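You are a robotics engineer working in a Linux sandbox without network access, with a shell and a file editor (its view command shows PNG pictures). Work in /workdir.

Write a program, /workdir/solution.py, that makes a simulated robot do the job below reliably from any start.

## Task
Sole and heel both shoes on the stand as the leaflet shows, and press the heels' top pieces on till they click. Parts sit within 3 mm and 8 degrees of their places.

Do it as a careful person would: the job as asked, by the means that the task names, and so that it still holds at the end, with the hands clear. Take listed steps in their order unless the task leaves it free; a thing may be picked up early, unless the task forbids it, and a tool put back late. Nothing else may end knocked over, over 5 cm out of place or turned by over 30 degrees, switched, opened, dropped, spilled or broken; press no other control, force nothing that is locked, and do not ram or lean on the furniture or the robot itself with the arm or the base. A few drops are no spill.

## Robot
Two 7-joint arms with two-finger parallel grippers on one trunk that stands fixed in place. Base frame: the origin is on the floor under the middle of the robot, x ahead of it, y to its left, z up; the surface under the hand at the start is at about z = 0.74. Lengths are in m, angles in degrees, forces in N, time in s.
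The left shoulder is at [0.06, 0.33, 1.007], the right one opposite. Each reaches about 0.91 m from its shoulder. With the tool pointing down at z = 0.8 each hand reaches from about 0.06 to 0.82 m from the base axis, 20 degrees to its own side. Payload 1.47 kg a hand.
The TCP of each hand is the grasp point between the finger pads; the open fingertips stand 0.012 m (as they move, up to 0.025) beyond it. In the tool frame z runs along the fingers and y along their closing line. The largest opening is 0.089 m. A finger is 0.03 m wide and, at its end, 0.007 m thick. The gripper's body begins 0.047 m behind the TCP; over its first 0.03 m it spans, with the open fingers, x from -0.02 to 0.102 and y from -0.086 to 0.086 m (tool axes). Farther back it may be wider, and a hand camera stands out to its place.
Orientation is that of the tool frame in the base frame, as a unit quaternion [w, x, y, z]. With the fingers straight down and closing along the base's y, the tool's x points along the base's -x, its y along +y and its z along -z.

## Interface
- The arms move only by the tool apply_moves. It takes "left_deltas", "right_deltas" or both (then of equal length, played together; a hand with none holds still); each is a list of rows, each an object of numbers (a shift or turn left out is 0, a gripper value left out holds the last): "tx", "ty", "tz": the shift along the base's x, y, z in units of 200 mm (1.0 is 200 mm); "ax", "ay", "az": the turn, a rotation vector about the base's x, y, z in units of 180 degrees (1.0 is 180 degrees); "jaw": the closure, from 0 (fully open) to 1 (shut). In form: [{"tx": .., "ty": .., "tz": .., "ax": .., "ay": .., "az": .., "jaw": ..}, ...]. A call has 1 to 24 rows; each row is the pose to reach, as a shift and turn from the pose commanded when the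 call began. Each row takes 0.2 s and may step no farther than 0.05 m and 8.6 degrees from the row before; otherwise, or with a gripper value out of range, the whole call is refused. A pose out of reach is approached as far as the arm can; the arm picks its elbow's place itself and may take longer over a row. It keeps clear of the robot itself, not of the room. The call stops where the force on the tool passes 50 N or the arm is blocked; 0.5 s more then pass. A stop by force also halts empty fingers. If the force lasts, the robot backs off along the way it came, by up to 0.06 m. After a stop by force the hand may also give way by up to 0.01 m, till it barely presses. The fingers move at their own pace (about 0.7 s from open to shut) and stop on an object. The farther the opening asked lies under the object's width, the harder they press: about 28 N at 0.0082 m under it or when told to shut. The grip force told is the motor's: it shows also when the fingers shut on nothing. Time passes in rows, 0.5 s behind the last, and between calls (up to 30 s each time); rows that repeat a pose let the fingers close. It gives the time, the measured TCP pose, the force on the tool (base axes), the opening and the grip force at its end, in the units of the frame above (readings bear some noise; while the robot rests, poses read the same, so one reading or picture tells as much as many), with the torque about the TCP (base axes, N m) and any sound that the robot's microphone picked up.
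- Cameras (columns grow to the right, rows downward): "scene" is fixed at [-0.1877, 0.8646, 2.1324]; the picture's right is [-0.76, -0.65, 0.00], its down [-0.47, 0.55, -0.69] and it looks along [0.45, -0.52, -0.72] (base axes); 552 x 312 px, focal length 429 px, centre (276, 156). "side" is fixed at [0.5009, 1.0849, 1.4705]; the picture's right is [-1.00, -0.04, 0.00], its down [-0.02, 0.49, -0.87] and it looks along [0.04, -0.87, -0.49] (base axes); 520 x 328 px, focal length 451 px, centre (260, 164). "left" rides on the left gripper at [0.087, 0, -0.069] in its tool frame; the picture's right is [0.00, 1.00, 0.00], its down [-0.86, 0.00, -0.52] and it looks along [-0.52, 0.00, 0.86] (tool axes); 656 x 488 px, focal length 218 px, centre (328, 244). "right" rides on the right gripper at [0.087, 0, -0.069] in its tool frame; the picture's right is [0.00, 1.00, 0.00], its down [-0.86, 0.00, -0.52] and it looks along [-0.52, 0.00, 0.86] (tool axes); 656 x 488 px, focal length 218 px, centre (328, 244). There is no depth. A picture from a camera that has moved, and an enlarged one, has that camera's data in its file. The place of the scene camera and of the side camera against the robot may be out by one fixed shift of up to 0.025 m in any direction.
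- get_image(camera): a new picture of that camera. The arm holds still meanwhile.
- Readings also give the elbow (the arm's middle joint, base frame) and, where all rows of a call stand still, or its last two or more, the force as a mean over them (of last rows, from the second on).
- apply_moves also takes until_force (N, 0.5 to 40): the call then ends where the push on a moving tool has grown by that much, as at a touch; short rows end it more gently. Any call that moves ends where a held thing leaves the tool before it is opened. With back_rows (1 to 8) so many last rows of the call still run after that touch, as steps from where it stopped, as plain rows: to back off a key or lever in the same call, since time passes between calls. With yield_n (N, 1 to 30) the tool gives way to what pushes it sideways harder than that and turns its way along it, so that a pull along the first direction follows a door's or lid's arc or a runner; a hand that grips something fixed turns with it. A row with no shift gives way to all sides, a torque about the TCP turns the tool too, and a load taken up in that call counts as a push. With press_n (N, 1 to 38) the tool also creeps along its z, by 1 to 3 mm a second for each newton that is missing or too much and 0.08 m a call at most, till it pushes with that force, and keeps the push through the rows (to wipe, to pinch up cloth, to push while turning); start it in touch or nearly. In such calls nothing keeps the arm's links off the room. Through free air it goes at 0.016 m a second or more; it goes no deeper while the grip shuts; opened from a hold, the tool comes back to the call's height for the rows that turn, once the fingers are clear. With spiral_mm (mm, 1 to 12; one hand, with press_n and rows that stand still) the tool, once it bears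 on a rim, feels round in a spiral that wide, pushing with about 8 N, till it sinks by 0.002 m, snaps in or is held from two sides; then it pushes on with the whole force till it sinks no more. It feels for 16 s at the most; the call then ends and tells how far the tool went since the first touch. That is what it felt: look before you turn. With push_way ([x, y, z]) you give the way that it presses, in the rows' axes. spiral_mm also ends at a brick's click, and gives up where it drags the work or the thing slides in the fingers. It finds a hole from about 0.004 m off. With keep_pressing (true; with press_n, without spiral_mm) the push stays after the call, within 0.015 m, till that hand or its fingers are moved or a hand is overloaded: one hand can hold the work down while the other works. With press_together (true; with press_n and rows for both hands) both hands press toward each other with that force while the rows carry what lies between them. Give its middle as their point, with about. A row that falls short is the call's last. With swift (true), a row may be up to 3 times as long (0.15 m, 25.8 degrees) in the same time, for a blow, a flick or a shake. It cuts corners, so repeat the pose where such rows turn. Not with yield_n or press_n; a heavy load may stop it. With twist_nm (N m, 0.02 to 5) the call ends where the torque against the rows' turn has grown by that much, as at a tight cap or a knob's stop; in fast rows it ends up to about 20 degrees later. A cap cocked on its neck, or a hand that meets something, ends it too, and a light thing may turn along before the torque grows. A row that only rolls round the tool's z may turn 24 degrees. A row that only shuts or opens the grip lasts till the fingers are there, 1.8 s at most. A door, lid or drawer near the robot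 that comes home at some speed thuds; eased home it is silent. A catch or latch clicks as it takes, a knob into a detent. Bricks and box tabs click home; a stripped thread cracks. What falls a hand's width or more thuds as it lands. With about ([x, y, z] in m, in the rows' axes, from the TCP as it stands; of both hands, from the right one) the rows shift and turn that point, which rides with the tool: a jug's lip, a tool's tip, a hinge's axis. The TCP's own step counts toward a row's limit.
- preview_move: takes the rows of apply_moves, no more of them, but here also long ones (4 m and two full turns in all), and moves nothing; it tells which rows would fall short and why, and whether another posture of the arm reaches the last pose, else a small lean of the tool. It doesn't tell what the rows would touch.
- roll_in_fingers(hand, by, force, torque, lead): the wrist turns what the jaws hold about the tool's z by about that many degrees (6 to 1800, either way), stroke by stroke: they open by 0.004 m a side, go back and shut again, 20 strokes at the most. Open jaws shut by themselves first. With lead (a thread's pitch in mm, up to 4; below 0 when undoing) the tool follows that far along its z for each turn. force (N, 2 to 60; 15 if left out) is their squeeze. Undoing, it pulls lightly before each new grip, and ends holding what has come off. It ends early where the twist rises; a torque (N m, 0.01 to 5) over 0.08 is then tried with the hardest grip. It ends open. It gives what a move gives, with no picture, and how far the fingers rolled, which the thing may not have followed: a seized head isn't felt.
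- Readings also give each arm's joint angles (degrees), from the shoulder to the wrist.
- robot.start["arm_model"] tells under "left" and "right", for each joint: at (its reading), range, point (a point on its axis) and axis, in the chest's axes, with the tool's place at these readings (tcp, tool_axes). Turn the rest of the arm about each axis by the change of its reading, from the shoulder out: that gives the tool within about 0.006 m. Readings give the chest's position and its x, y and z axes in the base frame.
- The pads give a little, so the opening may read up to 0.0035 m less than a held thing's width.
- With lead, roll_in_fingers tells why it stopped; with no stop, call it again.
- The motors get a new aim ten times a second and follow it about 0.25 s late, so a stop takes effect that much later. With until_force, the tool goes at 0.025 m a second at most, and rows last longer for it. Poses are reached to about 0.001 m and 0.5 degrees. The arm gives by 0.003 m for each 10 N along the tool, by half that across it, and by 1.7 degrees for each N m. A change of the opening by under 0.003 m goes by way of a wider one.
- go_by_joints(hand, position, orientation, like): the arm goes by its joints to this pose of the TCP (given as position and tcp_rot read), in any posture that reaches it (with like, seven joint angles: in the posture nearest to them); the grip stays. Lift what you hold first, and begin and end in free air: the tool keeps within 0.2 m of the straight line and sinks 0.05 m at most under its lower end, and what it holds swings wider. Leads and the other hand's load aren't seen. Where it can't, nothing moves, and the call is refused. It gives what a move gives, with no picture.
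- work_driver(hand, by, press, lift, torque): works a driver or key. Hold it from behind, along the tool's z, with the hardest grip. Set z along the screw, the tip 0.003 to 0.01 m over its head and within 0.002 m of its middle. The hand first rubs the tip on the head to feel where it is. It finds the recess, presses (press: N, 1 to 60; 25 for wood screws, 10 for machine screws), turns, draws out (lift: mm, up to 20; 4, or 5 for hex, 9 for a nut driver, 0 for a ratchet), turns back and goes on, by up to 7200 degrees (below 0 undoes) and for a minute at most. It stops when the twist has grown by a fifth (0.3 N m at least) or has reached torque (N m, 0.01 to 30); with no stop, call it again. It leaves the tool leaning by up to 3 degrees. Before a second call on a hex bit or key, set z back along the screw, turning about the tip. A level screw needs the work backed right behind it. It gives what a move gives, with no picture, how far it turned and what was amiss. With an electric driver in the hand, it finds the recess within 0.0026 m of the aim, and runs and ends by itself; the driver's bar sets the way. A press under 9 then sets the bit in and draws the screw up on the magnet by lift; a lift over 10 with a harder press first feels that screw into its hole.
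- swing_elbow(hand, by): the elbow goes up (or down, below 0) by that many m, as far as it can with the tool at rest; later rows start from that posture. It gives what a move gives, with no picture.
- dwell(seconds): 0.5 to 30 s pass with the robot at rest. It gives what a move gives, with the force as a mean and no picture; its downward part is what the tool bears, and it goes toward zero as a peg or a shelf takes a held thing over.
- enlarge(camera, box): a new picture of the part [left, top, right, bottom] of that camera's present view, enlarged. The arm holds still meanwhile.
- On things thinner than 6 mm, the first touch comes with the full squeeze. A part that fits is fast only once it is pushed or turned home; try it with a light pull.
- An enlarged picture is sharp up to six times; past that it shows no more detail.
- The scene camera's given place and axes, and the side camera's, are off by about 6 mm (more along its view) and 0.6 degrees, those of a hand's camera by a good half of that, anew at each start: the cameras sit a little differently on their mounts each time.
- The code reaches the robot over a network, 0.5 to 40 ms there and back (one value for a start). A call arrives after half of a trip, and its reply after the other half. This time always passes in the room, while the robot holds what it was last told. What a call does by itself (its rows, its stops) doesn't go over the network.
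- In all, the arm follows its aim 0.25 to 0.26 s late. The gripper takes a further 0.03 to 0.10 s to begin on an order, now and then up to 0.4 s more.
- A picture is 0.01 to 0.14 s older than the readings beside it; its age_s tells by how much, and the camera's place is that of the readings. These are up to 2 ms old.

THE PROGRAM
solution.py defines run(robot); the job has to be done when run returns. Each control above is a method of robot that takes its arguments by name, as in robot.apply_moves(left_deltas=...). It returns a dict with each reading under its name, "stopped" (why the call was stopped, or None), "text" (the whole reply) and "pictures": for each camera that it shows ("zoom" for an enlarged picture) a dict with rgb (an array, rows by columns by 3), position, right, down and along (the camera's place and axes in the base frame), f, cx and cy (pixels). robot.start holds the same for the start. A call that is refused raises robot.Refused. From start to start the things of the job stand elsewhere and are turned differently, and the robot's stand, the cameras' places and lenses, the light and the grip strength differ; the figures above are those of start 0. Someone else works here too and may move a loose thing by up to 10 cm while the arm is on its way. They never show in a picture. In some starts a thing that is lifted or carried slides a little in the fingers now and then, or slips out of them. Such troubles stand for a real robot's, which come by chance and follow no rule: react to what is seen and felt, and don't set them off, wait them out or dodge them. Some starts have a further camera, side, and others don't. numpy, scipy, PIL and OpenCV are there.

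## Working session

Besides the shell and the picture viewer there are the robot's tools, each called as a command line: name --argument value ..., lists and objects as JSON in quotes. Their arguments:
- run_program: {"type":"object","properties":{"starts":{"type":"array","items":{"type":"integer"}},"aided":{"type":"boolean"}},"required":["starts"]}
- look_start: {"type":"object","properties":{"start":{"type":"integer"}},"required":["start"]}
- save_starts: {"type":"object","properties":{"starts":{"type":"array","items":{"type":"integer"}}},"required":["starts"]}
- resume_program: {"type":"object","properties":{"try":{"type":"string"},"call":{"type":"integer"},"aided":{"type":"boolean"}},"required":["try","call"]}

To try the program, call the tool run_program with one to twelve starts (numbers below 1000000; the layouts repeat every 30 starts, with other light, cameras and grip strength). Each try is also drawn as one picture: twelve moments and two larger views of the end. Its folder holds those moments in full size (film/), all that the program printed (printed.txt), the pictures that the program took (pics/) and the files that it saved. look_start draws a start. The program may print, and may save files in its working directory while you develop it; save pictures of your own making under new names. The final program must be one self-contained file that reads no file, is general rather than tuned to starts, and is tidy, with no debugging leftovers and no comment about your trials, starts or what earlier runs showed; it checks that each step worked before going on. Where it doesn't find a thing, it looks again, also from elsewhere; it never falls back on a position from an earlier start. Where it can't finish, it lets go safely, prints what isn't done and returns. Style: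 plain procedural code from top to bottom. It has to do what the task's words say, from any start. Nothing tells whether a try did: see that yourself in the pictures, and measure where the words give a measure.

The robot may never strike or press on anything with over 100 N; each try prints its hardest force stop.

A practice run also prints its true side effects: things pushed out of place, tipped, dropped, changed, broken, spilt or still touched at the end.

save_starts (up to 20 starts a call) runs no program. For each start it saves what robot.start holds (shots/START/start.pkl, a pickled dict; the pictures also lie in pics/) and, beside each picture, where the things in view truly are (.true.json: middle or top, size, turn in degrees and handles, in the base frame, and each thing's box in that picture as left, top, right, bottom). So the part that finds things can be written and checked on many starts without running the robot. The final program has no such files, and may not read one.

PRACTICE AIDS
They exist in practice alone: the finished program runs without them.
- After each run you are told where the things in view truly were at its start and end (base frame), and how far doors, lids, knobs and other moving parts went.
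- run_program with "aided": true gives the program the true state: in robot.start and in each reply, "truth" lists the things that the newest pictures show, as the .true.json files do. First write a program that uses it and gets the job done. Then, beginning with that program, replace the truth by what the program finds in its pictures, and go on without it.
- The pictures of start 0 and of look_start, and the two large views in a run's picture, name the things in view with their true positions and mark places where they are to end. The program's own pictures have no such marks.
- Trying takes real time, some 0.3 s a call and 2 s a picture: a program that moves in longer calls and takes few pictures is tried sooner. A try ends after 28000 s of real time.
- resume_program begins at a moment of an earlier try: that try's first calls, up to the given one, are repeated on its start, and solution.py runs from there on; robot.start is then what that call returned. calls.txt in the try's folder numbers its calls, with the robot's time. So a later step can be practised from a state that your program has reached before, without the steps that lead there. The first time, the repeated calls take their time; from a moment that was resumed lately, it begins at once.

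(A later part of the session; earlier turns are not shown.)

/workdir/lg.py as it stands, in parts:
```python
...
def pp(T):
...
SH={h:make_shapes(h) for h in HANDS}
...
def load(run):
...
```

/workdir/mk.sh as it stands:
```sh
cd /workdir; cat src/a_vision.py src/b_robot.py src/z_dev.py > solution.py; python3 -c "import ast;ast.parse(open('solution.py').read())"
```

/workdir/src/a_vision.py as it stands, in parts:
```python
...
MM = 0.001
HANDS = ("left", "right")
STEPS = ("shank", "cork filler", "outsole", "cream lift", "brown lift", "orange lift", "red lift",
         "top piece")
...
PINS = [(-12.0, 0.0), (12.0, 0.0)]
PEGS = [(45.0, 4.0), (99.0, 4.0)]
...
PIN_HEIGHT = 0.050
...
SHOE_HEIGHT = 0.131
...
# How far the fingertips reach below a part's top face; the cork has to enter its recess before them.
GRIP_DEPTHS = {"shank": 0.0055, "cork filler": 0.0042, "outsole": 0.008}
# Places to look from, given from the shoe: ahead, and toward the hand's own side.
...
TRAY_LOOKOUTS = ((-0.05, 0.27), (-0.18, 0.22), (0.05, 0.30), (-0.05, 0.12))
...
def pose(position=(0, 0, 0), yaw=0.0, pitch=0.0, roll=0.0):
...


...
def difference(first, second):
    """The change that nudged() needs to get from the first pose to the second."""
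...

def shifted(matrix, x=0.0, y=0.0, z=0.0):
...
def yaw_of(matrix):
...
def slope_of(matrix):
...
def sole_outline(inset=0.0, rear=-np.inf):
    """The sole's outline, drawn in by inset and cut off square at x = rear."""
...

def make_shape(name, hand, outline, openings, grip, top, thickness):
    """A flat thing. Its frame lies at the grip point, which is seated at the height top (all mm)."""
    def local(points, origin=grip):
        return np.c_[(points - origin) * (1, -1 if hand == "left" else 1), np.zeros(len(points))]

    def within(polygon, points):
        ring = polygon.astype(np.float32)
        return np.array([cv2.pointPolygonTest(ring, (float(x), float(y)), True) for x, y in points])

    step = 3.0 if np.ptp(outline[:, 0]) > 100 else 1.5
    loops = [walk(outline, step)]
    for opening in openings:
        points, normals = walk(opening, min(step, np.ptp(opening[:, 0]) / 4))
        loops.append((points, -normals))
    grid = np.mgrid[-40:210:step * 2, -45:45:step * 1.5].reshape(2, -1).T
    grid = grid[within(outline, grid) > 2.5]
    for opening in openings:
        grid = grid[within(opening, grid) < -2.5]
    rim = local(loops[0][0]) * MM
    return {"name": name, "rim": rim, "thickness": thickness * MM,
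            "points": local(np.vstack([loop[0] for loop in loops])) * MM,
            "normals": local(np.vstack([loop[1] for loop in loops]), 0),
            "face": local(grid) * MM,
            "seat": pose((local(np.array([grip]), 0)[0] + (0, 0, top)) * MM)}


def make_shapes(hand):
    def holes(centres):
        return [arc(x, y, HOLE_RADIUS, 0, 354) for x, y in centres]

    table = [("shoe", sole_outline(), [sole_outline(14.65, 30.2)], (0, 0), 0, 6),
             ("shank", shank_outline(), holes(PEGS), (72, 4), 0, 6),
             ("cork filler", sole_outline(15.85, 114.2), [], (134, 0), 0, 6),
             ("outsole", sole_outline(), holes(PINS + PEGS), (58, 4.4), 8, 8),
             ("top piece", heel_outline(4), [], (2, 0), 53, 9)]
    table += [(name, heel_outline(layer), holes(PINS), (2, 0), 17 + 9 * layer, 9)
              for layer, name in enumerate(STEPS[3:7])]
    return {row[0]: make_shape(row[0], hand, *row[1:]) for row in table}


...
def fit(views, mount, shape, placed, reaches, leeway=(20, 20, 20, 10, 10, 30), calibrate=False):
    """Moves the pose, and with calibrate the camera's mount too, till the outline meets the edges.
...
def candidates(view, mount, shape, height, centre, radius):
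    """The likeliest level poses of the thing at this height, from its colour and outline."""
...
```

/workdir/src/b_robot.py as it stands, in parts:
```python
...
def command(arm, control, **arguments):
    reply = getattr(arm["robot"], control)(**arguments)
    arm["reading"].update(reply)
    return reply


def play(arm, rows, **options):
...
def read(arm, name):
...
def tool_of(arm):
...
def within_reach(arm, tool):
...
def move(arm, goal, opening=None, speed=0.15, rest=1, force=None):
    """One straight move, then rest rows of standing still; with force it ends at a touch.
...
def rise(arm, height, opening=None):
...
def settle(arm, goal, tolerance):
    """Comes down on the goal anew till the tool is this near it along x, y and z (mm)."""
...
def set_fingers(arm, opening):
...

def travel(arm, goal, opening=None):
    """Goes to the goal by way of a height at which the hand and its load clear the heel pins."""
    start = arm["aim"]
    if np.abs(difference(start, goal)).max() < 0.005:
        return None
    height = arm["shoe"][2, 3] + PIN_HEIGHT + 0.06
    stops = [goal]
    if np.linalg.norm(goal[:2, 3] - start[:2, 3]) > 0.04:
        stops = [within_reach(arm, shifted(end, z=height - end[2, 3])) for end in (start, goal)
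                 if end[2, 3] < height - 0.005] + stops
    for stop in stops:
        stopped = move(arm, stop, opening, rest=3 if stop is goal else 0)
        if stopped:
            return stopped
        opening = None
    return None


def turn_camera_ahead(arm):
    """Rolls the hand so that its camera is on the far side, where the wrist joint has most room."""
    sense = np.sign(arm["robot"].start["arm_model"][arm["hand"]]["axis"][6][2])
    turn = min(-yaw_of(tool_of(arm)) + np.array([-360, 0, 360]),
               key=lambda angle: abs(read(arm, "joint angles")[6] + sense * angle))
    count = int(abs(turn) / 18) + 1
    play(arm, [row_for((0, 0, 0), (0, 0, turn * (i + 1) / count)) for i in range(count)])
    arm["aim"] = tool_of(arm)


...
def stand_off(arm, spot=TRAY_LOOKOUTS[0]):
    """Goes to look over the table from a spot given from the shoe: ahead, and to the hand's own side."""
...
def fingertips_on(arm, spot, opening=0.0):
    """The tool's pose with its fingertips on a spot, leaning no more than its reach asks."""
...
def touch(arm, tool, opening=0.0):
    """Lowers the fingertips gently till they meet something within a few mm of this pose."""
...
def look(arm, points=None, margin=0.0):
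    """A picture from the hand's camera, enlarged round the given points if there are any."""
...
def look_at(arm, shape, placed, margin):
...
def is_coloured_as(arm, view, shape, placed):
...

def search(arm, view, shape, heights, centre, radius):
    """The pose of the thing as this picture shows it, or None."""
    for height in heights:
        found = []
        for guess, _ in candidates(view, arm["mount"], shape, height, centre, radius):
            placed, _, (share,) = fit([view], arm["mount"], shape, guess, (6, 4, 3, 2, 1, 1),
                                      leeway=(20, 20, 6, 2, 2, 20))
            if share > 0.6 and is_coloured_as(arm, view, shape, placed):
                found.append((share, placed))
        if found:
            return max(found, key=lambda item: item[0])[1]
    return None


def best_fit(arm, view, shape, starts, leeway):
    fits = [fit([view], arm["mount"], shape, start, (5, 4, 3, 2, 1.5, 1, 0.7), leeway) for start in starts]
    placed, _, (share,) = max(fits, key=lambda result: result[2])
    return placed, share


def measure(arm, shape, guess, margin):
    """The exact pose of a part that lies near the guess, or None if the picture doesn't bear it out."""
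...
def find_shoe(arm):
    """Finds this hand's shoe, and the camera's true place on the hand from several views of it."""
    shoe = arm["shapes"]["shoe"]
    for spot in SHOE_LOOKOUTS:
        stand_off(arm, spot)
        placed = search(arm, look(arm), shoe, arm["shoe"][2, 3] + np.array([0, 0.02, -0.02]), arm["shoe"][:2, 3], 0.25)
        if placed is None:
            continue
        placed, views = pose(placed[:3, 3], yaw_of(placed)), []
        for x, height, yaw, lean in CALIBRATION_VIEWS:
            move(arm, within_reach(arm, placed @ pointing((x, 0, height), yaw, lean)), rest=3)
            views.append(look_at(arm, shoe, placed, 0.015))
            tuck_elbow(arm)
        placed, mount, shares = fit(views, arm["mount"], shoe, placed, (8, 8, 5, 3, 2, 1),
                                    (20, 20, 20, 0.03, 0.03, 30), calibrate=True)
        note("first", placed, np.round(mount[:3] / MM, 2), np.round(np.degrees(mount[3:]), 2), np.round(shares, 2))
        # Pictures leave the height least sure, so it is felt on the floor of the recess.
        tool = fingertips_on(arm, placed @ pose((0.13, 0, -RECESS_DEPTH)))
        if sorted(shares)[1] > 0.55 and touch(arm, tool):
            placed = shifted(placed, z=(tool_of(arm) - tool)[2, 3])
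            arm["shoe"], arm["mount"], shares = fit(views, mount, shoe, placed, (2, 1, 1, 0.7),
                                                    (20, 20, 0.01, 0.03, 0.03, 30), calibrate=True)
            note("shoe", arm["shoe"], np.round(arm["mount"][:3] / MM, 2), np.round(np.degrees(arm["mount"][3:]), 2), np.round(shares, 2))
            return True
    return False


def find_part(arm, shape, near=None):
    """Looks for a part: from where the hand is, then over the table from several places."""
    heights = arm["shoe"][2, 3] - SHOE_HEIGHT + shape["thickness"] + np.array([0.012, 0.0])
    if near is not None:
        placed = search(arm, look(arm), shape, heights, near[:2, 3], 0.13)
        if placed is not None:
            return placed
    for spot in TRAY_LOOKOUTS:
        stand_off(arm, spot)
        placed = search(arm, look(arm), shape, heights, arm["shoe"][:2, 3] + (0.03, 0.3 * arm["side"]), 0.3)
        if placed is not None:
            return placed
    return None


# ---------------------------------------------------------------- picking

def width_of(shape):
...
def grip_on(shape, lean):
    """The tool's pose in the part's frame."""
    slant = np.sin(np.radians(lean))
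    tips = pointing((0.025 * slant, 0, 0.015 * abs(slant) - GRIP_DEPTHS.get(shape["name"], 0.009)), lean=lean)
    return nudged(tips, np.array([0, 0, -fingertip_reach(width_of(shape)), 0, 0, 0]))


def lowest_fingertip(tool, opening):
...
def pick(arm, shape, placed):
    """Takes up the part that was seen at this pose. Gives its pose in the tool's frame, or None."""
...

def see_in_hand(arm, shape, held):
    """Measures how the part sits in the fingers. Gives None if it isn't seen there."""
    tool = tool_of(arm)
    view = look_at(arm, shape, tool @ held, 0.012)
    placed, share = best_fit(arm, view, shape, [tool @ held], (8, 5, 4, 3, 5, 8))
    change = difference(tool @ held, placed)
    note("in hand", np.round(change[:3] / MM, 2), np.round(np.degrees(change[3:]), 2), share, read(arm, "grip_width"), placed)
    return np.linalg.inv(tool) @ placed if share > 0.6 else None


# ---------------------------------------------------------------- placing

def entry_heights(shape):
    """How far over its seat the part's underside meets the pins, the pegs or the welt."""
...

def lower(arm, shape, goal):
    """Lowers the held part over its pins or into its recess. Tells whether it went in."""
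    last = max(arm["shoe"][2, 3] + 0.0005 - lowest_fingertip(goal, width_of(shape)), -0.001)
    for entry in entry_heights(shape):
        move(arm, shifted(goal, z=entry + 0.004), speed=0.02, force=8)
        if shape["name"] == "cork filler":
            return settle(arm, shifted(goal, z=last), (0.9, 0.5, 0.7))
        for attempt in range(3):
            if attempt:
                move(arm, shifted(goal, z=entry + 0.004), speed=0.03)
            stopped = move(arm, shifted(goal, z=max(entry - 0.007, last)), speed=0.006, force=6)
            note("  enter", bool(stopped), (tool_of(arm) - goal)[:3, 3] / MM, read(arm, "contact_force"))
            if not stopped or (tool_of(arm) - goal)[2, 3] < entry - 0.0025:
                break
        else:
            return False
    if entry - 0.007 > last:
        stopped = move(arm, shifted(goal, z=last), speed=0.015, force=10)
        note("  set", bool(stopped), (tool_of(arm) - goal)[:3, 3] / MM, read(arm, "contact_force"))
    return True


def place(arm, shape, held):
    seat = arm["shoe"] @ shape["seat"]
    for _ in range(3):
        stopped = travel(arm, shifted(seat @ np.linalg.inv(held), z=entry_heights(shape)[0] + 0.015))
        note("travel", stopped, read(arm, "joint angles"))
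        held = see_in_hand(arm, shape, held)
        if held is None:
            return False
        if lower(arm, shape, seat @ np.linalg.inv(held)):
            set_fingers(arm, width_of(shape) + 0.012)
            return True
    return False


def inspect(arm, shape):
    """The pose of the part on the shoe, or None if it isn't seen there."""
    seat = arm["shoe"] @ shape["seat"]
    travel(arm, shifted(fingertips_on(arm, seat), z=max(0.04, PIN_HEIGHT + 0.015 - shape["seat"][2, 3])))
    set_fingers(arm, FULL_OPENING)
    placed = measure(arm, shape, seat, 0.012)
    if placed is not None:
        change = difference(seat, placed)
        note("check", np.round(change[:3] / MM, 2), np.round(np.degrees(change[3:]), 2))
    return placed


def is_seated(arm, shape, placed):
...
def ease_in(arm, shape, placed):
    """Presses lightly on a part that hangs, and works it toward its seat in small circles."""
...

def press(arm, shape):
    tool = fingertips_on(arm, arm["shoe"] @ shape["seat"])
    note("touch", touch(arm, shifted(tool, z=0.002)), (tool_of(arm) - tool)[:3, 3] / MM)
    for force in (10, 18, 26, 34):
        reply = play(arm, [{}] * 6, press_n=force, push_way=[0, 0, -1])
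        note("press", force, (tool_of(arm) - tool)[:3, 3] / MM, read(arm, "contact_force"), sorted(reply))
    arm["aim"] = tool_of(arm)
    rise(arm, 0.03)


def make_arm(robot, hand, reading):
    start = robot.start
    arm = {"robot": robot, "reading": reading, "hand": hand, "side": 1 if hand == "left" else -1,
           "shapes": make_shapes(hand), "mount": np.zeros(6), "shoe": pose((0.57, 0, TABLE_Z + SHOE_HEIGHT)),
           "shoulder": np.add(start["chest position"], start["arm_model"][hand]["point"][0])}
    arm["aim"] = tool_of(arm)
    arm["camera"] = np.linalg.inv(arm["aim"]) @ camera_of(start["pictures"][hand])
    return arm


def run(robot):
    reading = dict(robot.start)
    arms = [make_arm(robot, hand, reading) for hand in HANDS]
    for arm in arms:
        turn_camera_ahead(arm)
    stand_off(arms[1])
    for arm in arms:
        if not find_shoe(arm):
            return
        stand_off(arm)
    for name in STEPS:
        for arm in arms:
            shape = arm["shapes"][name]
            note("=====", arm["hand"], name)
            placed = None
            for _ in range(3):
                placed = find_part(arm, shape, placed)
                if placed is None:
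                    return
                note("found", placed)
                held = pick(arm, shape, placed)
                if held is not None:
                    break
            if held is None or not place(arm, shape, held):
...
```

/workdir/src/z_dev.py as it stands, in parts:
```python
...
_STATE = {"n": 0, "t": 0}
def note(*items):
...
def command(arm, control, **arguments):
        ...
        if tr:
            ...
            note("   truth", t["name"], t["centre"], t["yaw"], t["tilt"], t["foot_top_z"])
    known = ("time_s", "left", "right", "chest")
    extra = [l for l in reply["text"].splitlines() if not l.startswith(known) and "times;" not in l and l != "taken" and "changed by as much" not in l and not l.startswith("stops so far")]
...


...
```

```bash
cd /workdir; cat > src/x_test.py <<'E'

def _run(robot):
    reading = dict(robot.start)
    arms = [make_arm(robot, hand, reading) for hand in HANDS]
    for arm in arms: turn_camera_ahead(arm)
    stand_off(arms[1])
    arms[0]["mount"]=np.r_[np.array([-2.82, -0.96, -7.54])*MM, np.radians([-0.25, -0.03, 0.08])]; arms[0]["shoe"]=pose((0.5901,-0.0254,0.871))
    arms[1]["mount"]=np.r_[np.array([-0.13, 3.63, -0.35])*MM, np.radians([0.03, -0.28, 0.1])]; arms[1]["shoe"]=pose((0.5895,-0.1448,0.871),0.1)
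    stand_off(arms[0])
    for arm in arms:
        shape=arm["shapes"]["outsole"]; _STATE["part"]="outsole"
        placed=find_part(arm,shape)
        s=-arm["side"]
        for x,y,yaw,lean in ((51,4,5,0),(49,3.8,5,0),(53,4.2,5,0),(8,0.5,1.5,0),(58,4.4,0,0),(51,4,5,10)):
            grip=pose(((x-58)*MM,s*(y-4.4)*MM,0),s*yaw)@grip_on(shape,lean)
            travel(arm,shifted(placed@grip,z=0.03),0.074)
            placed=measure(arm,shape,placed,0.008)
            move(arm,shifted(placed@grip,z=0.012),speed=0.05)
            settle(arm,placed@grip,(0.5,1,1.2))
            set_fingers(arm,0)
            base=arm["aim"]; held=np.linalg.inv(tool_of(arm))@placed
            note("GRIP",x,yaw,lean,read(arm,"grip_width"))
            move(arm,shifted(base,z=0.012),speed=0.03,rest=8)
            note("  lifted",read(arm,"mean force"),read(arm,"moment"),read(arm,"grip_width"))
            h=see_in_hand(arm,shape,held)
            up=shifted(base,z=0.012)
            for a in (5,7,9,11):
                T=pose(placed[:3,3])@pose(yaw=yaw_of(placed))
                move(arm,T@pose(pitch=a)@np.linalg.inv(T)@up,rest=2)
                note("  pitched",a,read(arm,"mean force"),read(arm,"moment"))
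            move(arm,up,rest=3)
            see_in_hand(arm,shape,held)
            move(arm,shifted(base,z=0.0005),speed=0.01,force=12)
            set_fingers(arm,0.074); rise(arm,0.03)
        stand_off(arm)
E
cat src/a_vision.py src/b_robot.py src/z_dev.py src/x_test.py > solution.py
```

```text
(no output)
```

run_program --starts '[6]' --aided true

```text
start 6: the program ran to its end; ended at 358 s after 253 calls; force stops 0; side effects: none; picture: runs/017_start6/film.png
truly, at the start (base frame, m): blue shank middle [0.708, -0.517, 0.757], turned -10.0 degrees; right-foot cork filler middle [0.598, -0.499, 0.757], turned -10.0 degrees; right-foot treaded outsole middle [0.635, -0.319, 0.758], turned -10.0 degrees; cream heel lift middle [0.662, -0.427, 0.758], turned -10.0 degrees; brown heel lift middle [0.501, -0.4, 0.758], turned -10.0 degrees; orange heel lift middle [0.745, -0.442, 0.758], turned -10.0 degrees; red heel lift middle [0.584, -0.414, 0.758], turned -10.0 degrees; blue shank middle [0.793, 0.328, 0.757], turned 5.0 degrees; left-foot cork filler middle [0.682, 0.318, 0.757], turned 5.0 degrees; left-foot treaded outsole middle [0.705, 0.136, 0.758], turned 5.0 degrees; cream heel lift middle [0.659, 0.234, 0.758], turned 5.0 degrees; brown heel lift middle [0.823, 0.249, 0.758], turned 5.0 degrees; orange heel lift middle [0.579, 0.226, 0.758], turned 5.0 degrees; red heel lift middle [0.743, 0.242, 0.758], turned 5.0 degrees; black heel top piece middle [0.493, -0.48, 0.759], turned -10.0 degrees; black heel top piece middle [0.576, 0.308, 0.759], turned 5.0 degrees
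truly, at the end (base frame, m): blue shank middle [0.708, -0.517, 0.757], turned -10.0 degrees; right-foot cork filler middle [0.598, -0.498, 0.757], turned -10.0 degrees; right-foot treaded outsole middle [0.634, -0.316, 0.758], turned -6.0 degrees; cream heel lift middle [0.662, -0.427, 0.758], turned -10.0 degrees; brown heel lift middle [0.501, -0.399, 0.758], turned -10.0 degrees; orange heel lift middle [0.745, -0.441, 0.758], turned -10.0 degrees; red heel lift middle [0.584, -0.414, 0.758], turned -10.0 degrees; blue shank middle [0.793, 0.327, 0.757], turned 5.0 degrees; left-foot cork filler middle [0.682, 0.317, 0.757], turned 5.0 degrees; left-foot treaded outsole middle [0.708, 0.129, 0.758], turned 2.0 degrees; cream heel lift middle [0.659, 0.234, 0.758], turned 5.0 degrees; brown heel lift middle [0.823, 0.249, 0.758], turned 5.0 degrees; orange heel lift middle [0.579, 0.226, 0.758], turned 5.0 degrees; red heel lift middle [0.743, 0.241, 0.758], turned 5.0 degrees; black heel top piece middle [0.493, -0.48, 0.759], turned -10.0 degrees; black heel top piece middle [0.576, 0.307, 0.759], turned 5.0 degrees
 -0.8]
#205 291s   pitched 5 [-0.32, 0.53, -1.09] [0.03, 0.09, 0.02]
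#206 292s   pitched 7 [0.78, 0.48, -0.19] [0.0, -0.18, 0.06]
#207 294s   pitched 9 [-0.19, 0.8, 0.6] [0.02, -0.19, 0.18]
#208 295s   pitched 11 [0.07, 0.78, 0.48] [0.01, -0.2, 0.17]
#210 297s    truth right-foot treaded outsole [0.635, -0.317, 0.776] -6 4 [0.763, 0.788]
#210 297s in hand [0.11, -0.48, 3.22] [-1.02, -3.68, -0.05] 0.9091 0.0621 [608.1 -309.1 777.1 | -6.3 -3.1 -1.3]
#217 307s    truth right-foot treaded outsole [0.636, -0.317, 0.758] -6 0 [0.754, 0.762]
#217 307s measure [608.8 -309.9 761.8 | -6.1 0.0 0.0] 0.9113
#219 311s   settle [0.27, 0.19, 0.0] False [1.3, -0.1, -0.2]
#220 312s GRIP 58 0 0 0.0619
#221 315s   lifted [0.08, -0.11, -1.59] [0.03, 0.06, -0.02] 0.0617
#222 315s    truth right-foot treaded outsole [0.635, -0.317, 0.767] -7 5 [0.753, 0.782]
#222 315s in hand [0.27, -0.09, -0.02] [1.58, 4.24, -0.5] 0.8929 0.0617 [608.9 -309.0 773.0 | -6.5 4.3 1.6]
#223 317s   pitched 5 [0.51, -0.05, -0.14] [-0.07, -0.17, 0.03]
#224 318s   pitched 7 [-0.46, -0.3, 1.28] [-0.07, -0.31, 0.02]
#225 319s   pitched 9 [-0.15, 0.25, 0.73] [-0.01, -0.21, 0.1]
#226 321s   pitched 11 [1.15, 0.87, 1.04] [0.02, -0.26, 0.12]
#228 322s    truth right-foot treaded outsole [0.635, -0.318, 0.771] -8 5 [0.756, 0.786]
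#228 322s in hand [-0.16, 0.34, -0.88] [-0.6, -5.45, -1.19] 0.9305 0.0612 [608.1 -309.8 772.6 | -7.8 -5.2 -0.4]
#233 329s    truth right-foot treaded outsole [0.634, -0.318, 0.758] -8 0 [0.754, 0.762]
#233 329s measure [607.5 -309.0 761.8 | -7.8 0.0 0.0] 0.9065
#235 333s   settle [0.8, -0.59, -0.34] False [-0.2, 0.5, 0.5]
#237 335s   settle [-0.8, -0.49, -0.14] False [-0.3, 0.2, 0.2]
#239 337s   settle [0.2, -0.09, -0.64] False [-0.8, -0.2, -0.3]
#240 338s GRIP 51 5 10 0.06
#241 341s   lifted [-0.05, 0.15, -1.49] [-0.05, 0.09, -0.04] 0.06
#242 341s    truth right-foot treaded outsole [0.635, -0.316, 0.772] -7 0 [0.767, 0.776]
#242 341s in hand [1.08, 0.69, -0.17] [-0.23, -0.02, 0.49] 0.8333 0.06 [608.3 -308.2 775.8 | -7.3 0.2 -0.1]
#243 343s   pitched 5 [0.12, 0.15, -1.6] [0.03, 0.06, 0.01]
#244 344s   pitched 7 [0.39, -0.47, 1.4] [-0.11, -0.31, -0.12]
#245 346s   pitched 9 [-1.07, -0.6, 1.55] [-0.1, -0.34, -0.02]
#246 347s   pitched 11 [-1.49, -0.37, 1.19] [-0.1, -0.2, -0.15]
#248 349s    truth right-foot treaded outsole [0.635, -0.316, 0.773] -6 6 [0.755, 0.79]
#248 349s in hand [0.85, 0.69, -0.28] [1.09, -6.59, 1.02] 0.9048 0.06 [607.3 -308.7 774.1 | -6.3 -5.9 1.0]
cpu 12.089704975
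```

```bash
cd /workdir; grep -E "GRIP|lifted|pitched|in hand" runs/017_start6/printed.txt | cut -c1-130
```

```text
#15 29s GRIP 51 5 0 0.0596
#16 32s   lifted [0.12, 0.19, -1.35] [-0.04, 0.02, -0.01] 0.0596
#17 32s in hand [0.36, -1.37, 0.51] [-0.59, -0.13, -1.02] 0.9023 0.0596 [679.8 125.9 774.3 | 4.4 -0.2 -0.6]
#18 33s   pitched 5 [-0.21, -0.07, -1.14] [-0.04, 0.04, 0.01]
#19 34s   pitched 7 [-0.44, 0.48, 1.07] [0.1, -0.26, 0.1]
#20 36s   pitched 9 [-0.55, -0.21, 2.38] [0.08, -0.42, -0.07]
#21 37s   pitched 11 [1.92, 0.69, 1.4] [0.09, -0.32, 0.0]
#23 39s in hand [0.25, -1.5, 1.78] [-0.78, -3.8, -1.43] 0.9306 0.0596 [678.9 128.0 774.4 | 4.0 -3.5 -1.2]
#31 50s GRIP 49 5 0 0.0597
#32 53s   lifted [-0.02, 0.18, -1.14] [-0.02, 0.05, -0.01] 0.0597
#33 53s in hand [0.52, -0.7, 0.01] [-0.19, -0.01, -0.82] 0.9006 0.0597 [680.2 125.9 774.1 | 3.3 0.1 -0.3]
#34 55s   pitched 5 [0.04, -0.07, -1.27] [0.03, 0.08, 0.02]
#35 56s   pitched 7 [1.08, 0.11, 1.49] [0.06, -0.32, 0.06]
#36 57s   pitched 9 [-0.75, 0.95, 0.69] [0.05, -0.12, 0.11]
#37 58s   pitched 11 [0.03, 0.22, 0.74] [0.07, -0.2, 0.0]
#39 60s in hand [0.36, -0.73, 2.05] [-0.73, -4.72, -1.17] 0.9064 0.0597 [681.5 126.2 776.0 | 3.0 -4.4 -0.8]
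#52 77s GRIP 53 5 0 0.0597
#53 80s   lifted [0.14, 0.0, -1.44] [0.0, 0.03, -0.04] 0.0597
#54 80s in hand [0.44, -0.39, 0.14] [-0.08, 0.01, -0.73] 0.9056 0.0597 [681.0 125.5 773.9 | 2.2 0.1 -0.1]
#55 81s   pitched 5 [0.09, -0.15, -1.41] [-0.04, 0.04, -0.03]
#56 83s   pitched 7 [-1.13, -0.21, 2.0] [0.09, -0.43, -0.04]
#57 84s   pitched 9 [-0.48, -0.47, 2.78] [0.14, -0.45, -0.03]
#58 85s   pitched 11 [-1.24, 0.1, 3.31] [0.17, -0.47, 0.06]
#60 87s in hand [-0.28, -0.23, -0.37] [-0.55, -5.38, -1.24] 0.8864 0.0597 [680.7 124.9 772.4 | 1.7 -4.3 -0.8]
#76 110s GRIP 8 1.5 0 0.0619
#77 113s   lifted [0.02, 0.13, -1.5] [-0.01, 0.09, 0.01] 0.0619
#78 113s in hand [0.07, -0.2, 0.42] [-0.94, 0.01, 0.46] 0.8836 0.0619 [681.8 124.7 773.4 | 2.1 0.0 -0.9]
#79 114s   pitched 5 [-0.1, 0.05, -1.19] [0.02, 0.11, -0.01]
#80 116s   pitched 7 [0.46, 0.55, -0.55] [0.04, -0.12, 0.08]
#81 117s   pitched 9 [-0.62, 0.28, 0.72] [0.0, -0.2, 0.0]
#82 118s   pitched 11 [0.63, -0.35, 0.9] [0.03, -0.22, -0.08]
#84 120s in hand [-0.4, -0.08, 3.0] [-0.7, -3.37, 0.67] 0.8904 0.0619 [681.4 124.5 775.4 | 2.1 -3.0 -0.1]
#100 143s GRIP 58 0 0 0.0618
#101 146s   lifted [0.19, -0.17, -1.34] [-0.03, 0.04, 0.04] 0.0616
#102 146s in hand [-0.11, 0.1, 0.62] [-0.58, 0.86, 0.28] 0.895 0.0616 [683.2 124.3 772.4 | 2.5 1.0 -0.7]
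#103 147s   pitched 5 [0.13, -0.23, -0.51] [0.01, -0.03, -0.08]
#104 148s   pitched 7 [0.93, -0.15, 0.76] [0.02, -0.29, 0.05]
#105 150s   pitched 9 [0.3, -0.76, 1.61] [-0.01, -0.35, -0.06]
#106 151s   pitched 11 [0.01, -0.89, 1.29] [0.03, -0.18, -0.07]
#108 153s in hand [-0.8, -0.24, -0.57] [1.21, -6.05, 1.39] 0.8601 0.0613 [680.5 125.2 770.6 | 3.5 -5.7 0.9]
#116 165s GRIP 51 5 10 0.0604
#117 168s   lifted [0.03, 0.12, -1.43] [0.0, 0.06, -0.01] 0.0604
#118 168s in hand [0.28, -1.68, 0.1] [0.2, 0.09, -0.37] 0.8471 0.0604 [682.2 122.4 773.1 | 3.0 0.1 0.3]
#119 169s   pitched 5 [-0.35, -0.34, -1.39] [-0.01, 0.05, 0.0]
#120 171s   pitched 7 [-0.28, 0.75, 1.39] [0.09, -0.32, 0.11]
#121 172s   pitched 9 [-0.8, 1.15, 1.1] [0.05, -0.26, 0.04]
#122 173s   pitched 11 [-0.41, 0.56, 1.18] [0.03, -0.15, 0.03]
#124 175s in hand [0.13, -1.72, -1.13] [-0.86, -6.55, -1.01] 0.8634 0.0604 [681.0 122.5 771.8 | 2.2 -6.2 -1.0]
#146 209s GRIP 51 5 0 0.0597
#147 213s   lifted [0.09, 0.13, -1.28] [0.0, 0.0, -0.03] 0.0597
#148 213s in hand [0.27, 0.93, 0.09] [-0.11, 0.06, 1.06] 0.9368 0.0597 [609.6 -309.1 773.9 | -8.8 0.1 0.0]
#149 214s   pitched 5 [0.44, 0.06, -1.21] [0.02, 0.0, 0.01]
#150 216s   pitched 7 [0.16, 0.46, 1.45] [-0.08, -0.37, 0.01]
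#151 217s   pitched 9 [2.03, -0.16, 2.0] [-0.13, -0.41, 0.01]
#152 218s   pitched 11 [1.15, -0.84, 1.54] [-0.12, -0.27, -0.02]
#154 220s in hand [-0.62, 0.49, 2.18] [0.16, -4.65, 1.15] 0.9543 0.0597 [608.4 -309.6 775.1 | -8.8 -4.5 0.4]
#163 233s GRIP 49 5 0 0.06
#164 236s   lifted [0.0, 0.19, -1.46] [0.04, 0.06, -0.03] 0.06
#165 236s in hand [0.43, -0.11, -0.05] [-0.18, 0.16, 0.55] 0.9593 0.06 [610.3 -309.2 774.1 | -8.1 0.2 -0.1]
#166 237s   pitched 5 [-0.24, -0.36, -1.15] [0.0, 0.04, -0.02]
#167 238s   pitched 7 [0.08, 0.52, 1.18] [0.01, -0.37, 0.08]
#168 240s   pitched 9 [1.42, -0.16, 0.61] [-0.1, -0.28, -0.02]
#169 241s   pitched 11 [-0.37, -0.21, 0.83] [-0.04, -0.12, -0.05]
#171 243s in hand [-0.08, 0.23, 2.37] [0.42, -5.2, 1.0] 0.9368 0.0601 [609.4 -308.5 774.9 | -8.0 -5.0 0.7]
#184 260s GRIP 53 5 0 0.0596
#185 263s   lifted [-0.09, 0.0, -1.39] [0.04, 0.06, -0.05] 0.0596
#186 263s in hand [0.86, 1.17, 0.64] [0.39, 0.01, 0.63] 0.9273 0.0596 [609.9 -308.0 774.4 | -6.6 0.3 0.5]
#187 265s   pitched 5 [0.12, -0.14, -1.33] [0.01, 0.03, 0.01]
#188 266s   pitched 7 [-0.42, 0.41, 1.91] [-0.1, -0.41, 0.07]
#189 267s   pitched 9 [-0.23, -0.81, 2.71] [-0.18, -0.43, -0.14]
#190 269s   pitched 11 [0.41, -0.83, 2.66] [-0.22, -0.46, -0.12]
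#192 270s in hand [0.49, 1.37, 1.53] [0.89, -5.06, 1.11] 0.9371 0.0596 [608.2 -308.1 774.6 | -5.9 -4.1 1.1]
#202 287s GRIP 8 1.5 0 0.0621
#203 290s   lifted [0.0, -0.03, -1.31] [0.0, 0.1, -0.03] 0.0621
#204 290s in hand [0.4, -0.1, 0.29] [-0.62, 0.35, 0.15] 0.9172 0.0621 [609.5 -308.7 772.9 | -5.8 0.6 -0.8]
#205 291s   pitched 5 [-0.32, 0.53, -1.09] [0.03, 0.09, 0.02]
#206 292s   pitched 7 [0.78, 0.48, -0.19] [0.0, -0.18, 0.06]
#207 294s   pitched 9 [-0.19, 0.8, 0.6] [0.02, -0.19, 0.18]
#208 295s   pitched 11 [0.07, 0.78, 0.48] [0.01, -0.2, 0.17]
#210 297s in hand [0.11, -0.48, 3.22] [-1.02, -3.68, -0.05] 0.9091 0.0621 [608.1 -309.1 777.1 | -6.3 -3.1 -1.3]
#220 312s GRIP 58 0 0 0.0619
#221 315s   lifted [0.08, -0.11, -1.59] [0.03, 0.06, -0.02] 0.0617
#222 315s in hand [0.27, -0.09, -0.02] [1.58, 4.24, -0.5] 0.8929 0.0617 [608.9 -309.0 773.0 | -6.5 4.3 1.6]
#223 317s   pitched 5 [0.51, -0.05, -0.14] [-0.07, -0.17, 0.03]
#224 318s   pitched 7 [-0.46, -0.3, 1.28] [-0.07, -0.31, 0.02]
#225 319s   pitched 9 [-0.15, 0.25, 0.73] [-0.01, -0.21, 0.1]
#226 321s   pitched 11 [1.15, 0.87, 1.04] [0.02, -0.26, 0.12]
#228 322s in hand [-0.16, 0.34, -0.88] [-0.6, -5.45, -1.19] 0.9305 0.0612 [608.1 -309.8 772.6 | -7.8 -5.2 -0.4]
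#240 338s GRIP 51 5 10 0.06
#241 341s   lifted [-0.05, 0.15, -1.49] [-0.05, 0.09, -0.04] 0.06
#242 341s in hand [1.08, 0.69, -0.17] [-0.23, -0.02, 0.49] 0.8333 0.06 [608.3 -308.2 775.8 | -7.3 0.2 -0.1]
#243 343s   pitched 5 [0.12, 0.15, -1.6] [0.03, 0.06, 0.01]
#244 344s   pitched 7 [0.39, -0.47, 1.4] [-0.11, -0.31, -0.12]
#245 346s   pitched 9 [-1.07, -0.6, 1.55] [-0.1, -0.34, -0.02]
#246 347s   pitched 11 [-1.49, -0.37, 1.19] [-0.1, -0.2, -0.15]
#248 349s in hand [0.85, 0.69, -0.28] [1.09, -6.59, 1.02] 0.9048 0.06 [607.3 -308.7 774.1 | -6.3 -5.9 1.0]
```

```bash
cd /workdir; ls -la --time-style=full-iso runs/017_start6 | head; cp src/b_robot.py src/b_robot_v1.py.bak; cp src/a_vision.py src/a_vision_v1.py.bak
python - <<'E'
import pickle
s=pickle.load(open('shots/6/start.pkl','rb'))
for h in ('left','right'):
    m=s['arm_model'][h]; print(m['range'], m['at'])
E
python - <<'E'
import re
p='/workdir/src/a_vision.py'; s=open(p).read()
s=s.replace('''def make_shape(name, hand, outline, openings, grip, top, thickness):
    """A flat thing. Its frame lies at the grip point, which is seated at the height top (all mm)."""
    def local(points, origin=grip):
        return np.c_[(points - origin) * (1, -1 if hand == "left" else 1), np.zeros(len(points))]
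''','''def make_shape(name, hand, outline, openings, grip, top, thickness):
    """A flat thing. Its frame lies at the grip (x, y, yaw), which is seated at the height top (all mm)."""
    mirror = -1 if hand == "left" else 1
    seat = pose(np.array([grip[0], mirror * grip[1], top]) * MM, mirror * grip[2])

    def local(points, origin=grip[:2]):
        return np.c_[(points - origin) * (1, mirror), np.zeros(len(points))] @ seat[:3, :3]
''')
s=s.replace('''            "face": local(grid) * MM,
            "seat": pose((local(np.array([grip]), 0)[0] + (0, 0, top)) * MM)}''','''            "face": local(grid) * MM, "seat": seat}''')
s=s.replace('''[sole_outline(14.65, 30.2)], (0, 0), 0, 6)''','''[sole_outline(14.65, 30.2)], (0, 0, 0), 0, 6)''')
s=s.replace('holes(PEGS), (72, 4), 0, 6)','holes(PEGS), (72, 4, 0), 0, 6)').replace('[], (134, 0), 0, 6)','[], (134, 0, 0), 0, 6)')
s=s.replace('(58, 4.4), 8, 8)','(52, 4.5, 5), 8, 8)').replace('[], (2, 0), 53, 9)','[], (2, 0, 0), 54, 9)').replace('holes(PINS), (2, 0), 17','holes(PINS), (2, 0, 0), 17')
s=s.replace('"outsole": 0.008}','"outsole": 0.0075}')
open(p,'w').write(s)
E
python - <<'E'
from lg import *
for h in HANDS:
    s=SH[h]['outsole']; r=s['rim']; print(pp(s['seat'])); q=r[np.abs(r[:,0])<0.0165]; print(np.round(q[:,:2]*1000,1).tolist())
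E
```

```text
total 16040
drwxr-xr-x  4 agent agent     4096 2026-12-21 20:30:08.856498021 +0000 .
drwxr-xr-x 17 agent agent     4096 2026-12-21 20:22:36.768482440 +0000 ..
-rw-r--r--  1 agent agent     5745 1970-01-01 00:00:00.000000000 +0000 calls.txt
drwxr-xr-x  2 agent agent     4096 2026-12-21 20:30:08.776498018 +0000 film
-rw-r--r--  1 agent agent  1390335 1970-01-01 00:00:00.000000000 +0000 film.png
-rw-r--r--  1 agent agent 14946128 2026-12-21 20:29:52.604497461 +0000 log.pkl
drwxr-xr-x  2 agent agent     4096 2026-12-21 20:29:42.162448217 +0000 pics
-rw-r--r--  1 agent agent    12575 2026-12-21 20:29:52.608497461 +0000 printed.txt
-rw-r--r--  1 agent agent    44056 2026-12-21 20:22:36.777385477 +0000 solution.py
[[-175.0, 175.0], [-116.0, 118.0], [-175.0, 175.0], [-3.0, 181.0], [-175.0, 175.0], [-95.0, 178.0], [-175.0, 175.0]] [-54.04, -14.71, 17.42, 105.13, 4.35, 88.95, 142.77]
[[-175.0, 175.0], [-116.0, 118.0], [-175.0, 175.0], [-3.0, 181.0], [-175.0, 175.0], [-95.0, 178.0], [-175.0, 175.0]] [65.06, -34.59, -37.96, 127.4, -20.73, 81.67, -144.53]
52.0 -4.5 8.0 | -5.00 0.00 0.00
[[-15.3, 30.2], [-12.3, 30.0], [-9.3, 29.9], [-6.3, 29.7], [-3.3, 29.6], [-0.3, 29.6], [2.7, 29.6], [5.7, 29.8], [8.7, 30.1], [11.7, 30.5], [14.6, 31.1], [14.2, -28.6], [11.2, -28.5], [8.2, -28.4], [5.1, -28.4], [2.1, -28.4], [-0.9, -28.5], [-3.9, -28.6], [-6.9, -28.7], [-9.9, -28.8], [-12.9, -29.0], [-15.9, -29.2]]
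52.0 4.5 8.0 | 5.00 0.00 0.00
[[-15.3, -30.2], [-12.3, -30.0], [-9.3, -29.9], [-6.3, -29.7], [-3.3, -29.6], [-0.3, -29.6], [2.7, -29.6], [5.7, -29.8], [8.7, -30.1], [11.7, -30.5], [14.6, -31.1], [14.2, 28.6], [11.2, 28.5], [8.2, 28.4], [5.1, 28.4], [2.1, 28.4], [-0.9, 28.5], [-3.9, 28.6], [-6.9, 28.7], [-9.9, 28.8], [-12.9, 29.0], [-15.9, 29.2]]
```

```bash
cd /workdir; python - <<'E'
p='/workdir/src/a_vision.py'; s=open(p).read()
s=s.replace('(52, 4.5, 5), 8, 8)','(52, 3.6, 4), 8, 8)')
open(p,'w').write(s)
p='/workdir/src/b_robot.py'; s=open(p).read()
def between(s,a,b,new):
    i=s.index(a); j=s.index(b,i) if b else len(s)
    return s[:i]+new+s[j:]
s=s.replace('''    arm["reading"].update(reply)
    return reply
''','''    arm["reading"].update(reply)
    arm["clicked"] |= "snap" in str(reply.get("heard")) or "click" in str(reply.get("heard"))
    return reply
''')
s=between(s,'def travel(','def turn_camera_ahead','''def travel(arm, goal, opening=None):
    """Goes to the goal by way of a height at which the hand and its load clear the heel pins.

    Fingers close on leaving and open on arriving, so that the hand is at its narrowest on the way.
    """
    start = arm["aim"]
    widening = 0 if opening is None else opening - read(arm, "grip_width")
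    if np.abs(difference(start, goal)).max() < 0.005 and abs(widening) < 0.003:
        return None
    height = arm["shoe"][2, 3] + PIN_HEIGHT + 0.055
    stops = [goal]
    if np.linalg.norm(goal[:2, 3] - start[:2, 3]) > 0.04:
        stops = [within_reach(arm, shifted(end, z=height - end[2, 3])) for end in (start, goal)
                 if end[2, 3] < height - 0.005] + stops
    for stop in stops:
        stopped = move(arm, stop, opening if stop is stops[-1 if widening > 0 else 0] else None,
                       rest=3 if stop is goal else 0)
        if stopped:
            return stopped
    return None


''')
s=between(s,'def search(','def best_fit','''def search(arm, shape, heights, centre, radius):
    """The pose of the thing as a new picture shows it, or None. Doubtful finds get a closer look."""
    view, doubtful = look(arm), []
    for height in heights:
        found = []
        for guess, score in candidates(view, arm["mount"], shape, height, centre, radius):
            placed, _, (share,) = fit([view], arm["mount"], shape, guess, (6, 4, 3, 2, 1, 1),
                                      leeway=(20, 20, 6, 2, 2, 20))
            if is_coloured_as(arm, view, shape, placed):
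                (found if share > 0.6 else doubtful).append((share + score, placed))
        if found:
            return max(found, key=lambda item: item[0])[1]
    for merit, guess in sorted(doubtful, key=lambda item: -item[0])[:2]:
        note("doubtful", merit, guess)
        placed = measure(arm, shape, guess, 0.02) if merit > 0.6 else None
        if placed is not None:
            return placed
    return None


''')
s=s.replace('''search(arm, look(arm), shoe, arm''','''search(arm, shoe, arm''')
s=between(s,'def find_part(','# ---------------------------------------------------------------- picking','''def find_part(arm, shape, near=None):
    """Looks for a part: round where it last was, then over the table from several places."""
    heights = arm["shoe"][2, 3] - SHOE_HEIGHT + shape["thickness"] + np.array([0.012, 0.0, 0.024])
    if near is not None:
        placed = search(arm, shape, heights, near[:2, 3], 0.13)
        if placed is not None:
            return placed
    for spot in TRAY_LOOKOUTS:
        stand_off(arm, spot)
        placed = search(arm, shape, heights, arm["shoe"][:2, 3] + (0.03, 0.25 * arm["side"]), 0.35)
        if placed is not None:
            return placed
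    return None


''')
s=s.replace('GRIP_DEPTHS.get(shape["name"], 0.009)','GRIP_DEPTHS.get(shape["name"], 0.0085)')
s=between(s,'def see_in_hand(','# ---------------------------------------------------------------- placing','''def is_holding(arm):
    return read(arm, "grip_width") > 0.004 and read(arm, "finger_force") > 5


def see_in_hand(arm, shape, held):
    """Measures how the part sits in the fingers. Gives None if it isn't seen there."""
    tool = tool_of(arm)
    view = look_at(arm, shape, tool @ held, 0.015)
    placed, share = best_fit(arm, view, shape, [tool @ held], (8, 5, 4, 3, 5, 8))
    if share < 0.75:
        starts = [tool @ pose((x, 0, z), pitch=pitch) @ held
                  for x, z in ((0, 0), (-0.008, 0), (0.008, 0), (0, 0.006)) for pitch in (-12, 0, 12)]
        placed, share = best_fit(arm, view, shape, starts, (10, 5, 8, 5, 10, 8))
    change = difference(tool @ held, placed)
    note("in hand", np.round(change[:3] / MM, 2), np.round(np.degrees(change[3:]), 2), share, read(arm, "grip_width"), placed)
    return np.linalg.inv(tool) @ placed if share > 0.6 else None


def put_back(arm, shape, tool):
    """Sets the held part down gently where the tool took it up."""
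    travel(arm, shifted(tool, z=0.05))
    move(arm, tool, speed=0.02, force=5)
    set_fingers(arm, read(arm, "grip_width") + 0.012)
    rise(arm, 0.06)


''')
s=between(s,'def lower(','def inspect(','''def lower(arm, shape, goal):
    """Lowers the held part over its pins or into its recess. Tells whether it went in."""
    last = max(arm["shoe"][2, 3] + 0.0005 - lowest_fingertip(goal, width_of(shape)), -0.001)
    for entry in entry_heights(shape):
        if move(arm, shifted(goal, z=entry + 0.004), speed=0.02, force=6):
            note("  early stop", (tool_of(arm) - goal)[:3, 3] / MM, read(arm, "contact_force"))
            return False
        if shape["name"] == "cork filler":
            return settle(arm, shifted(goal, z=last), (0.9, 0.5, 0.7))
        stopped = move(arm, shifted(goal, z=max(entry - 0.007, last)), speed=0.006, force=6)
        note("  enter", bool(stopped), (tool_of(arm) - goal)[:3, 3] / MM, read(arm, "contact_force"), read(arm, "moment"))
        if not is_holding(arm) or (stopped and (tool_of(arm) - goal)[2, 3] > max(entry - 0.0035, last + 0.0025)):
            return False
    if (arm["aim"] - goal)[2, 3] > last + 0.0015:
        stopped = move(arm, shifted(goal, z=last), speed=0.015, force=10)
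        note("  set", bool(stopped), (tool_of(arm) - goal)[:3, 3] / MM, read(arm, "contact_force"))
    return True


def place(arm, shape, held):
    """Carries the held part to the shoe and lets it go there. Tells whether it did."""
    seat = arm["shoe"] @ shape["seat"]
    for _ in range(5):
        stopped = travel(arm, shifted(seat @ np.linalg.inv(held), z=entry_heights(shape)[0] + 0.015))
        note("travel", stopped, read(arm, "joint angles"))
        seen = see_in_hand(arm, shape, held) if is_holding(arm) else None
        if seen is None or slope_of(seat @ np.linalg.inv(seen)) < 140:
            return False
        moved, held = np.abs(difference(held, seen) / np.repeat([0.004, 0.07], 3)).max() > 1, seen
        if not moved and not stopped and lower(arm, shape, seat @ np.linalg.inv(held)):
            set_fingers(arm, width_of(shape) + 0.012)
            rise(arm, 0.02)
            return True
    return False


''')
s=between(s,'def press(','def make_arm','''def press_home(arm, shape):
    """Presses on the top piece with the shut fingertips, harder each time till it has clicked."""
    tool = fingertips_on(arm, arm["shoe"] @ shape["seat"])
    if touch(arm, shifted(tool, z=0.002)):
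        for force in (12, 24, 36):
            play(arm, [{}] * 6, press_n=force, push_way=[0, 0, -1])
            note("press", force, (tool_of(arm) - tool)[:3, 3] / MM, read(arm, "contact_force"), arm["clicked"])
            if arm["clicked"]:
                break
        arm["aim"] = tool_of(arm)
    rise(arm, 0.03)


def fit_part(arm, shape):
    """Brings one part from the table to its seat on the shoe. Tells whether it is there."""
    placed, arm["clicked"] = None, False
    for _ in range(6):
        placed = find_part(arm, shape, placed)
        if placed is None:
            return False
        note("found", placed)
        held = pick(arm, shape, placed)
        if held is None:
            continue
        source = shifted(arm["aim"], z=-0.03)
        if not place(arm, shape, held):
            note("NOT PLACED", is_holding(arm))
            if is_holding(arm):
                put_back(arm, shape, source)
                continue
            rise(arm, 0.02)
        placed = inspect(arm, shape)
        for _ in range(3):
            if placed is not None and not is_seated(arm, shape, placed) and shape["name"] != "top piece":
                ease_in(arm, shape, placed)
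                placed = inspect(arm, shape)
        if placed is not None and shape["name"] == "top piece":
            press_home(arm, shape)
            placed = inspect(arm, shape)
            return arm["clicked"] and placed is not None and is_seated(arm, shape, placed)
        if placed is not None:
            return is_seated(arm, shape, placed)
    return False


''')
s=s.replace('''"shapes": make_shapes(hand), "mount"''','''"clicked": False, "shapes": make_shapes(hand), "mount"''')
s=between(s,'def run(robot)',None,'''def run(robot):
    reading = dict(robot.start)
    arms = [make_arm(robot, hand, reading) for hand in HANDS]
    for arm in arms:
        turn_camera_ahead(arm)
    stand_off(arms[1])
    to_do = [(arm, name) for name in ("shoe",) + STEPS for arm in arms]
    while to_do:
        arm, name = to_do[0]
        note("=====", arm["hand"], name)
        done = find_shoe(arm) if name == "shoe" else fit_part(arm, arm["shapes"][name])
        stand_off(arm)
        if not done:
            print("Not done:", ", ".join(f"{arm['hand']} {name}" for arm, name in to_do))
            return
        to_do.pop(0)
''')
open(p,'w').write(s)
p='/workdir/src/z_dev.py'; s=open(p).read()
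s=s.replace('''    known = (''','''    if "truth" in reply and "part" in _STATE:
        tr = reply["truth"]
        tr = tr["things"] if isinstance(tr, dict) else tr
        _STATE.setdefault("seen", {})
        for t in tr:
            old = _STATE["seen"].setdefault(t["name"], [])
            if all(np.linalg.norm(np.subtract(t["centre"], c)) > 0.005 for c in old):
                if control == "get_image" and _STATE["part"] not in ("shoe",) and t["centre"][2] < 0.86 or (t["centre"][2] < 0.8 and len(old) >= (1 if "foot" in t["name"] else 2)):
                    note("   NEW", t["name"], t["centre"], t["yaw"], t["tilt"])
                old.append(t["centre"])
    known = (''')
open(p,'w').write(s)
E
sh mk.sh; sed -n '/^def pick/,/^def is_holding/p' solution.py
```

```text
def pick(arm, shape, placed):
    """Takes up the part that was seen at this pose. Gives its pose in the tool's frame, or None."""
    placed = upright(arm, shape, pose(placed[:3, 3], yaw_of(placed)))
    grip, width = grip_on(shape, choose_lean(arm, shape, placed)), width_of(shape)
    if travel(arm, within_reach(arm, shifted(placed @ grip, z=0.08)), width + 0.012):
        return None
    placed = measure(arm, shape, placed, 0.015)
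    if placed is None or move(arm, shifted(placed @ grip, z=0.03), rest=3):
        return None
    placed = measure(arm, shape, placed, 0.008)
    if placed is None or move(arm, shifted(placed @ grip, z=0.012), speed=0.05):
        return None
    arrived = settle(arm, placed @ grip, (2, 2, 0.6 if shape["name"] in STEPS[:2] else 1.2))
    if arrived:
        set_fingers(arm, 0)
    held = np.linalg.inv(tool_of(arm)) @ placed
    note("grip", width, read(arm, "grip_width"), read(arm, "finger_force"), read(arm, "contact_force"), read(arm, "joint angles"))
    if not arrived or abs(read(arm, "grip_width") - width) > 0.005:
        set_fingers(arm, width + 0.012)
        held = None
    rise(arm, 0.03)
    return held


def is_holding(arm):
```

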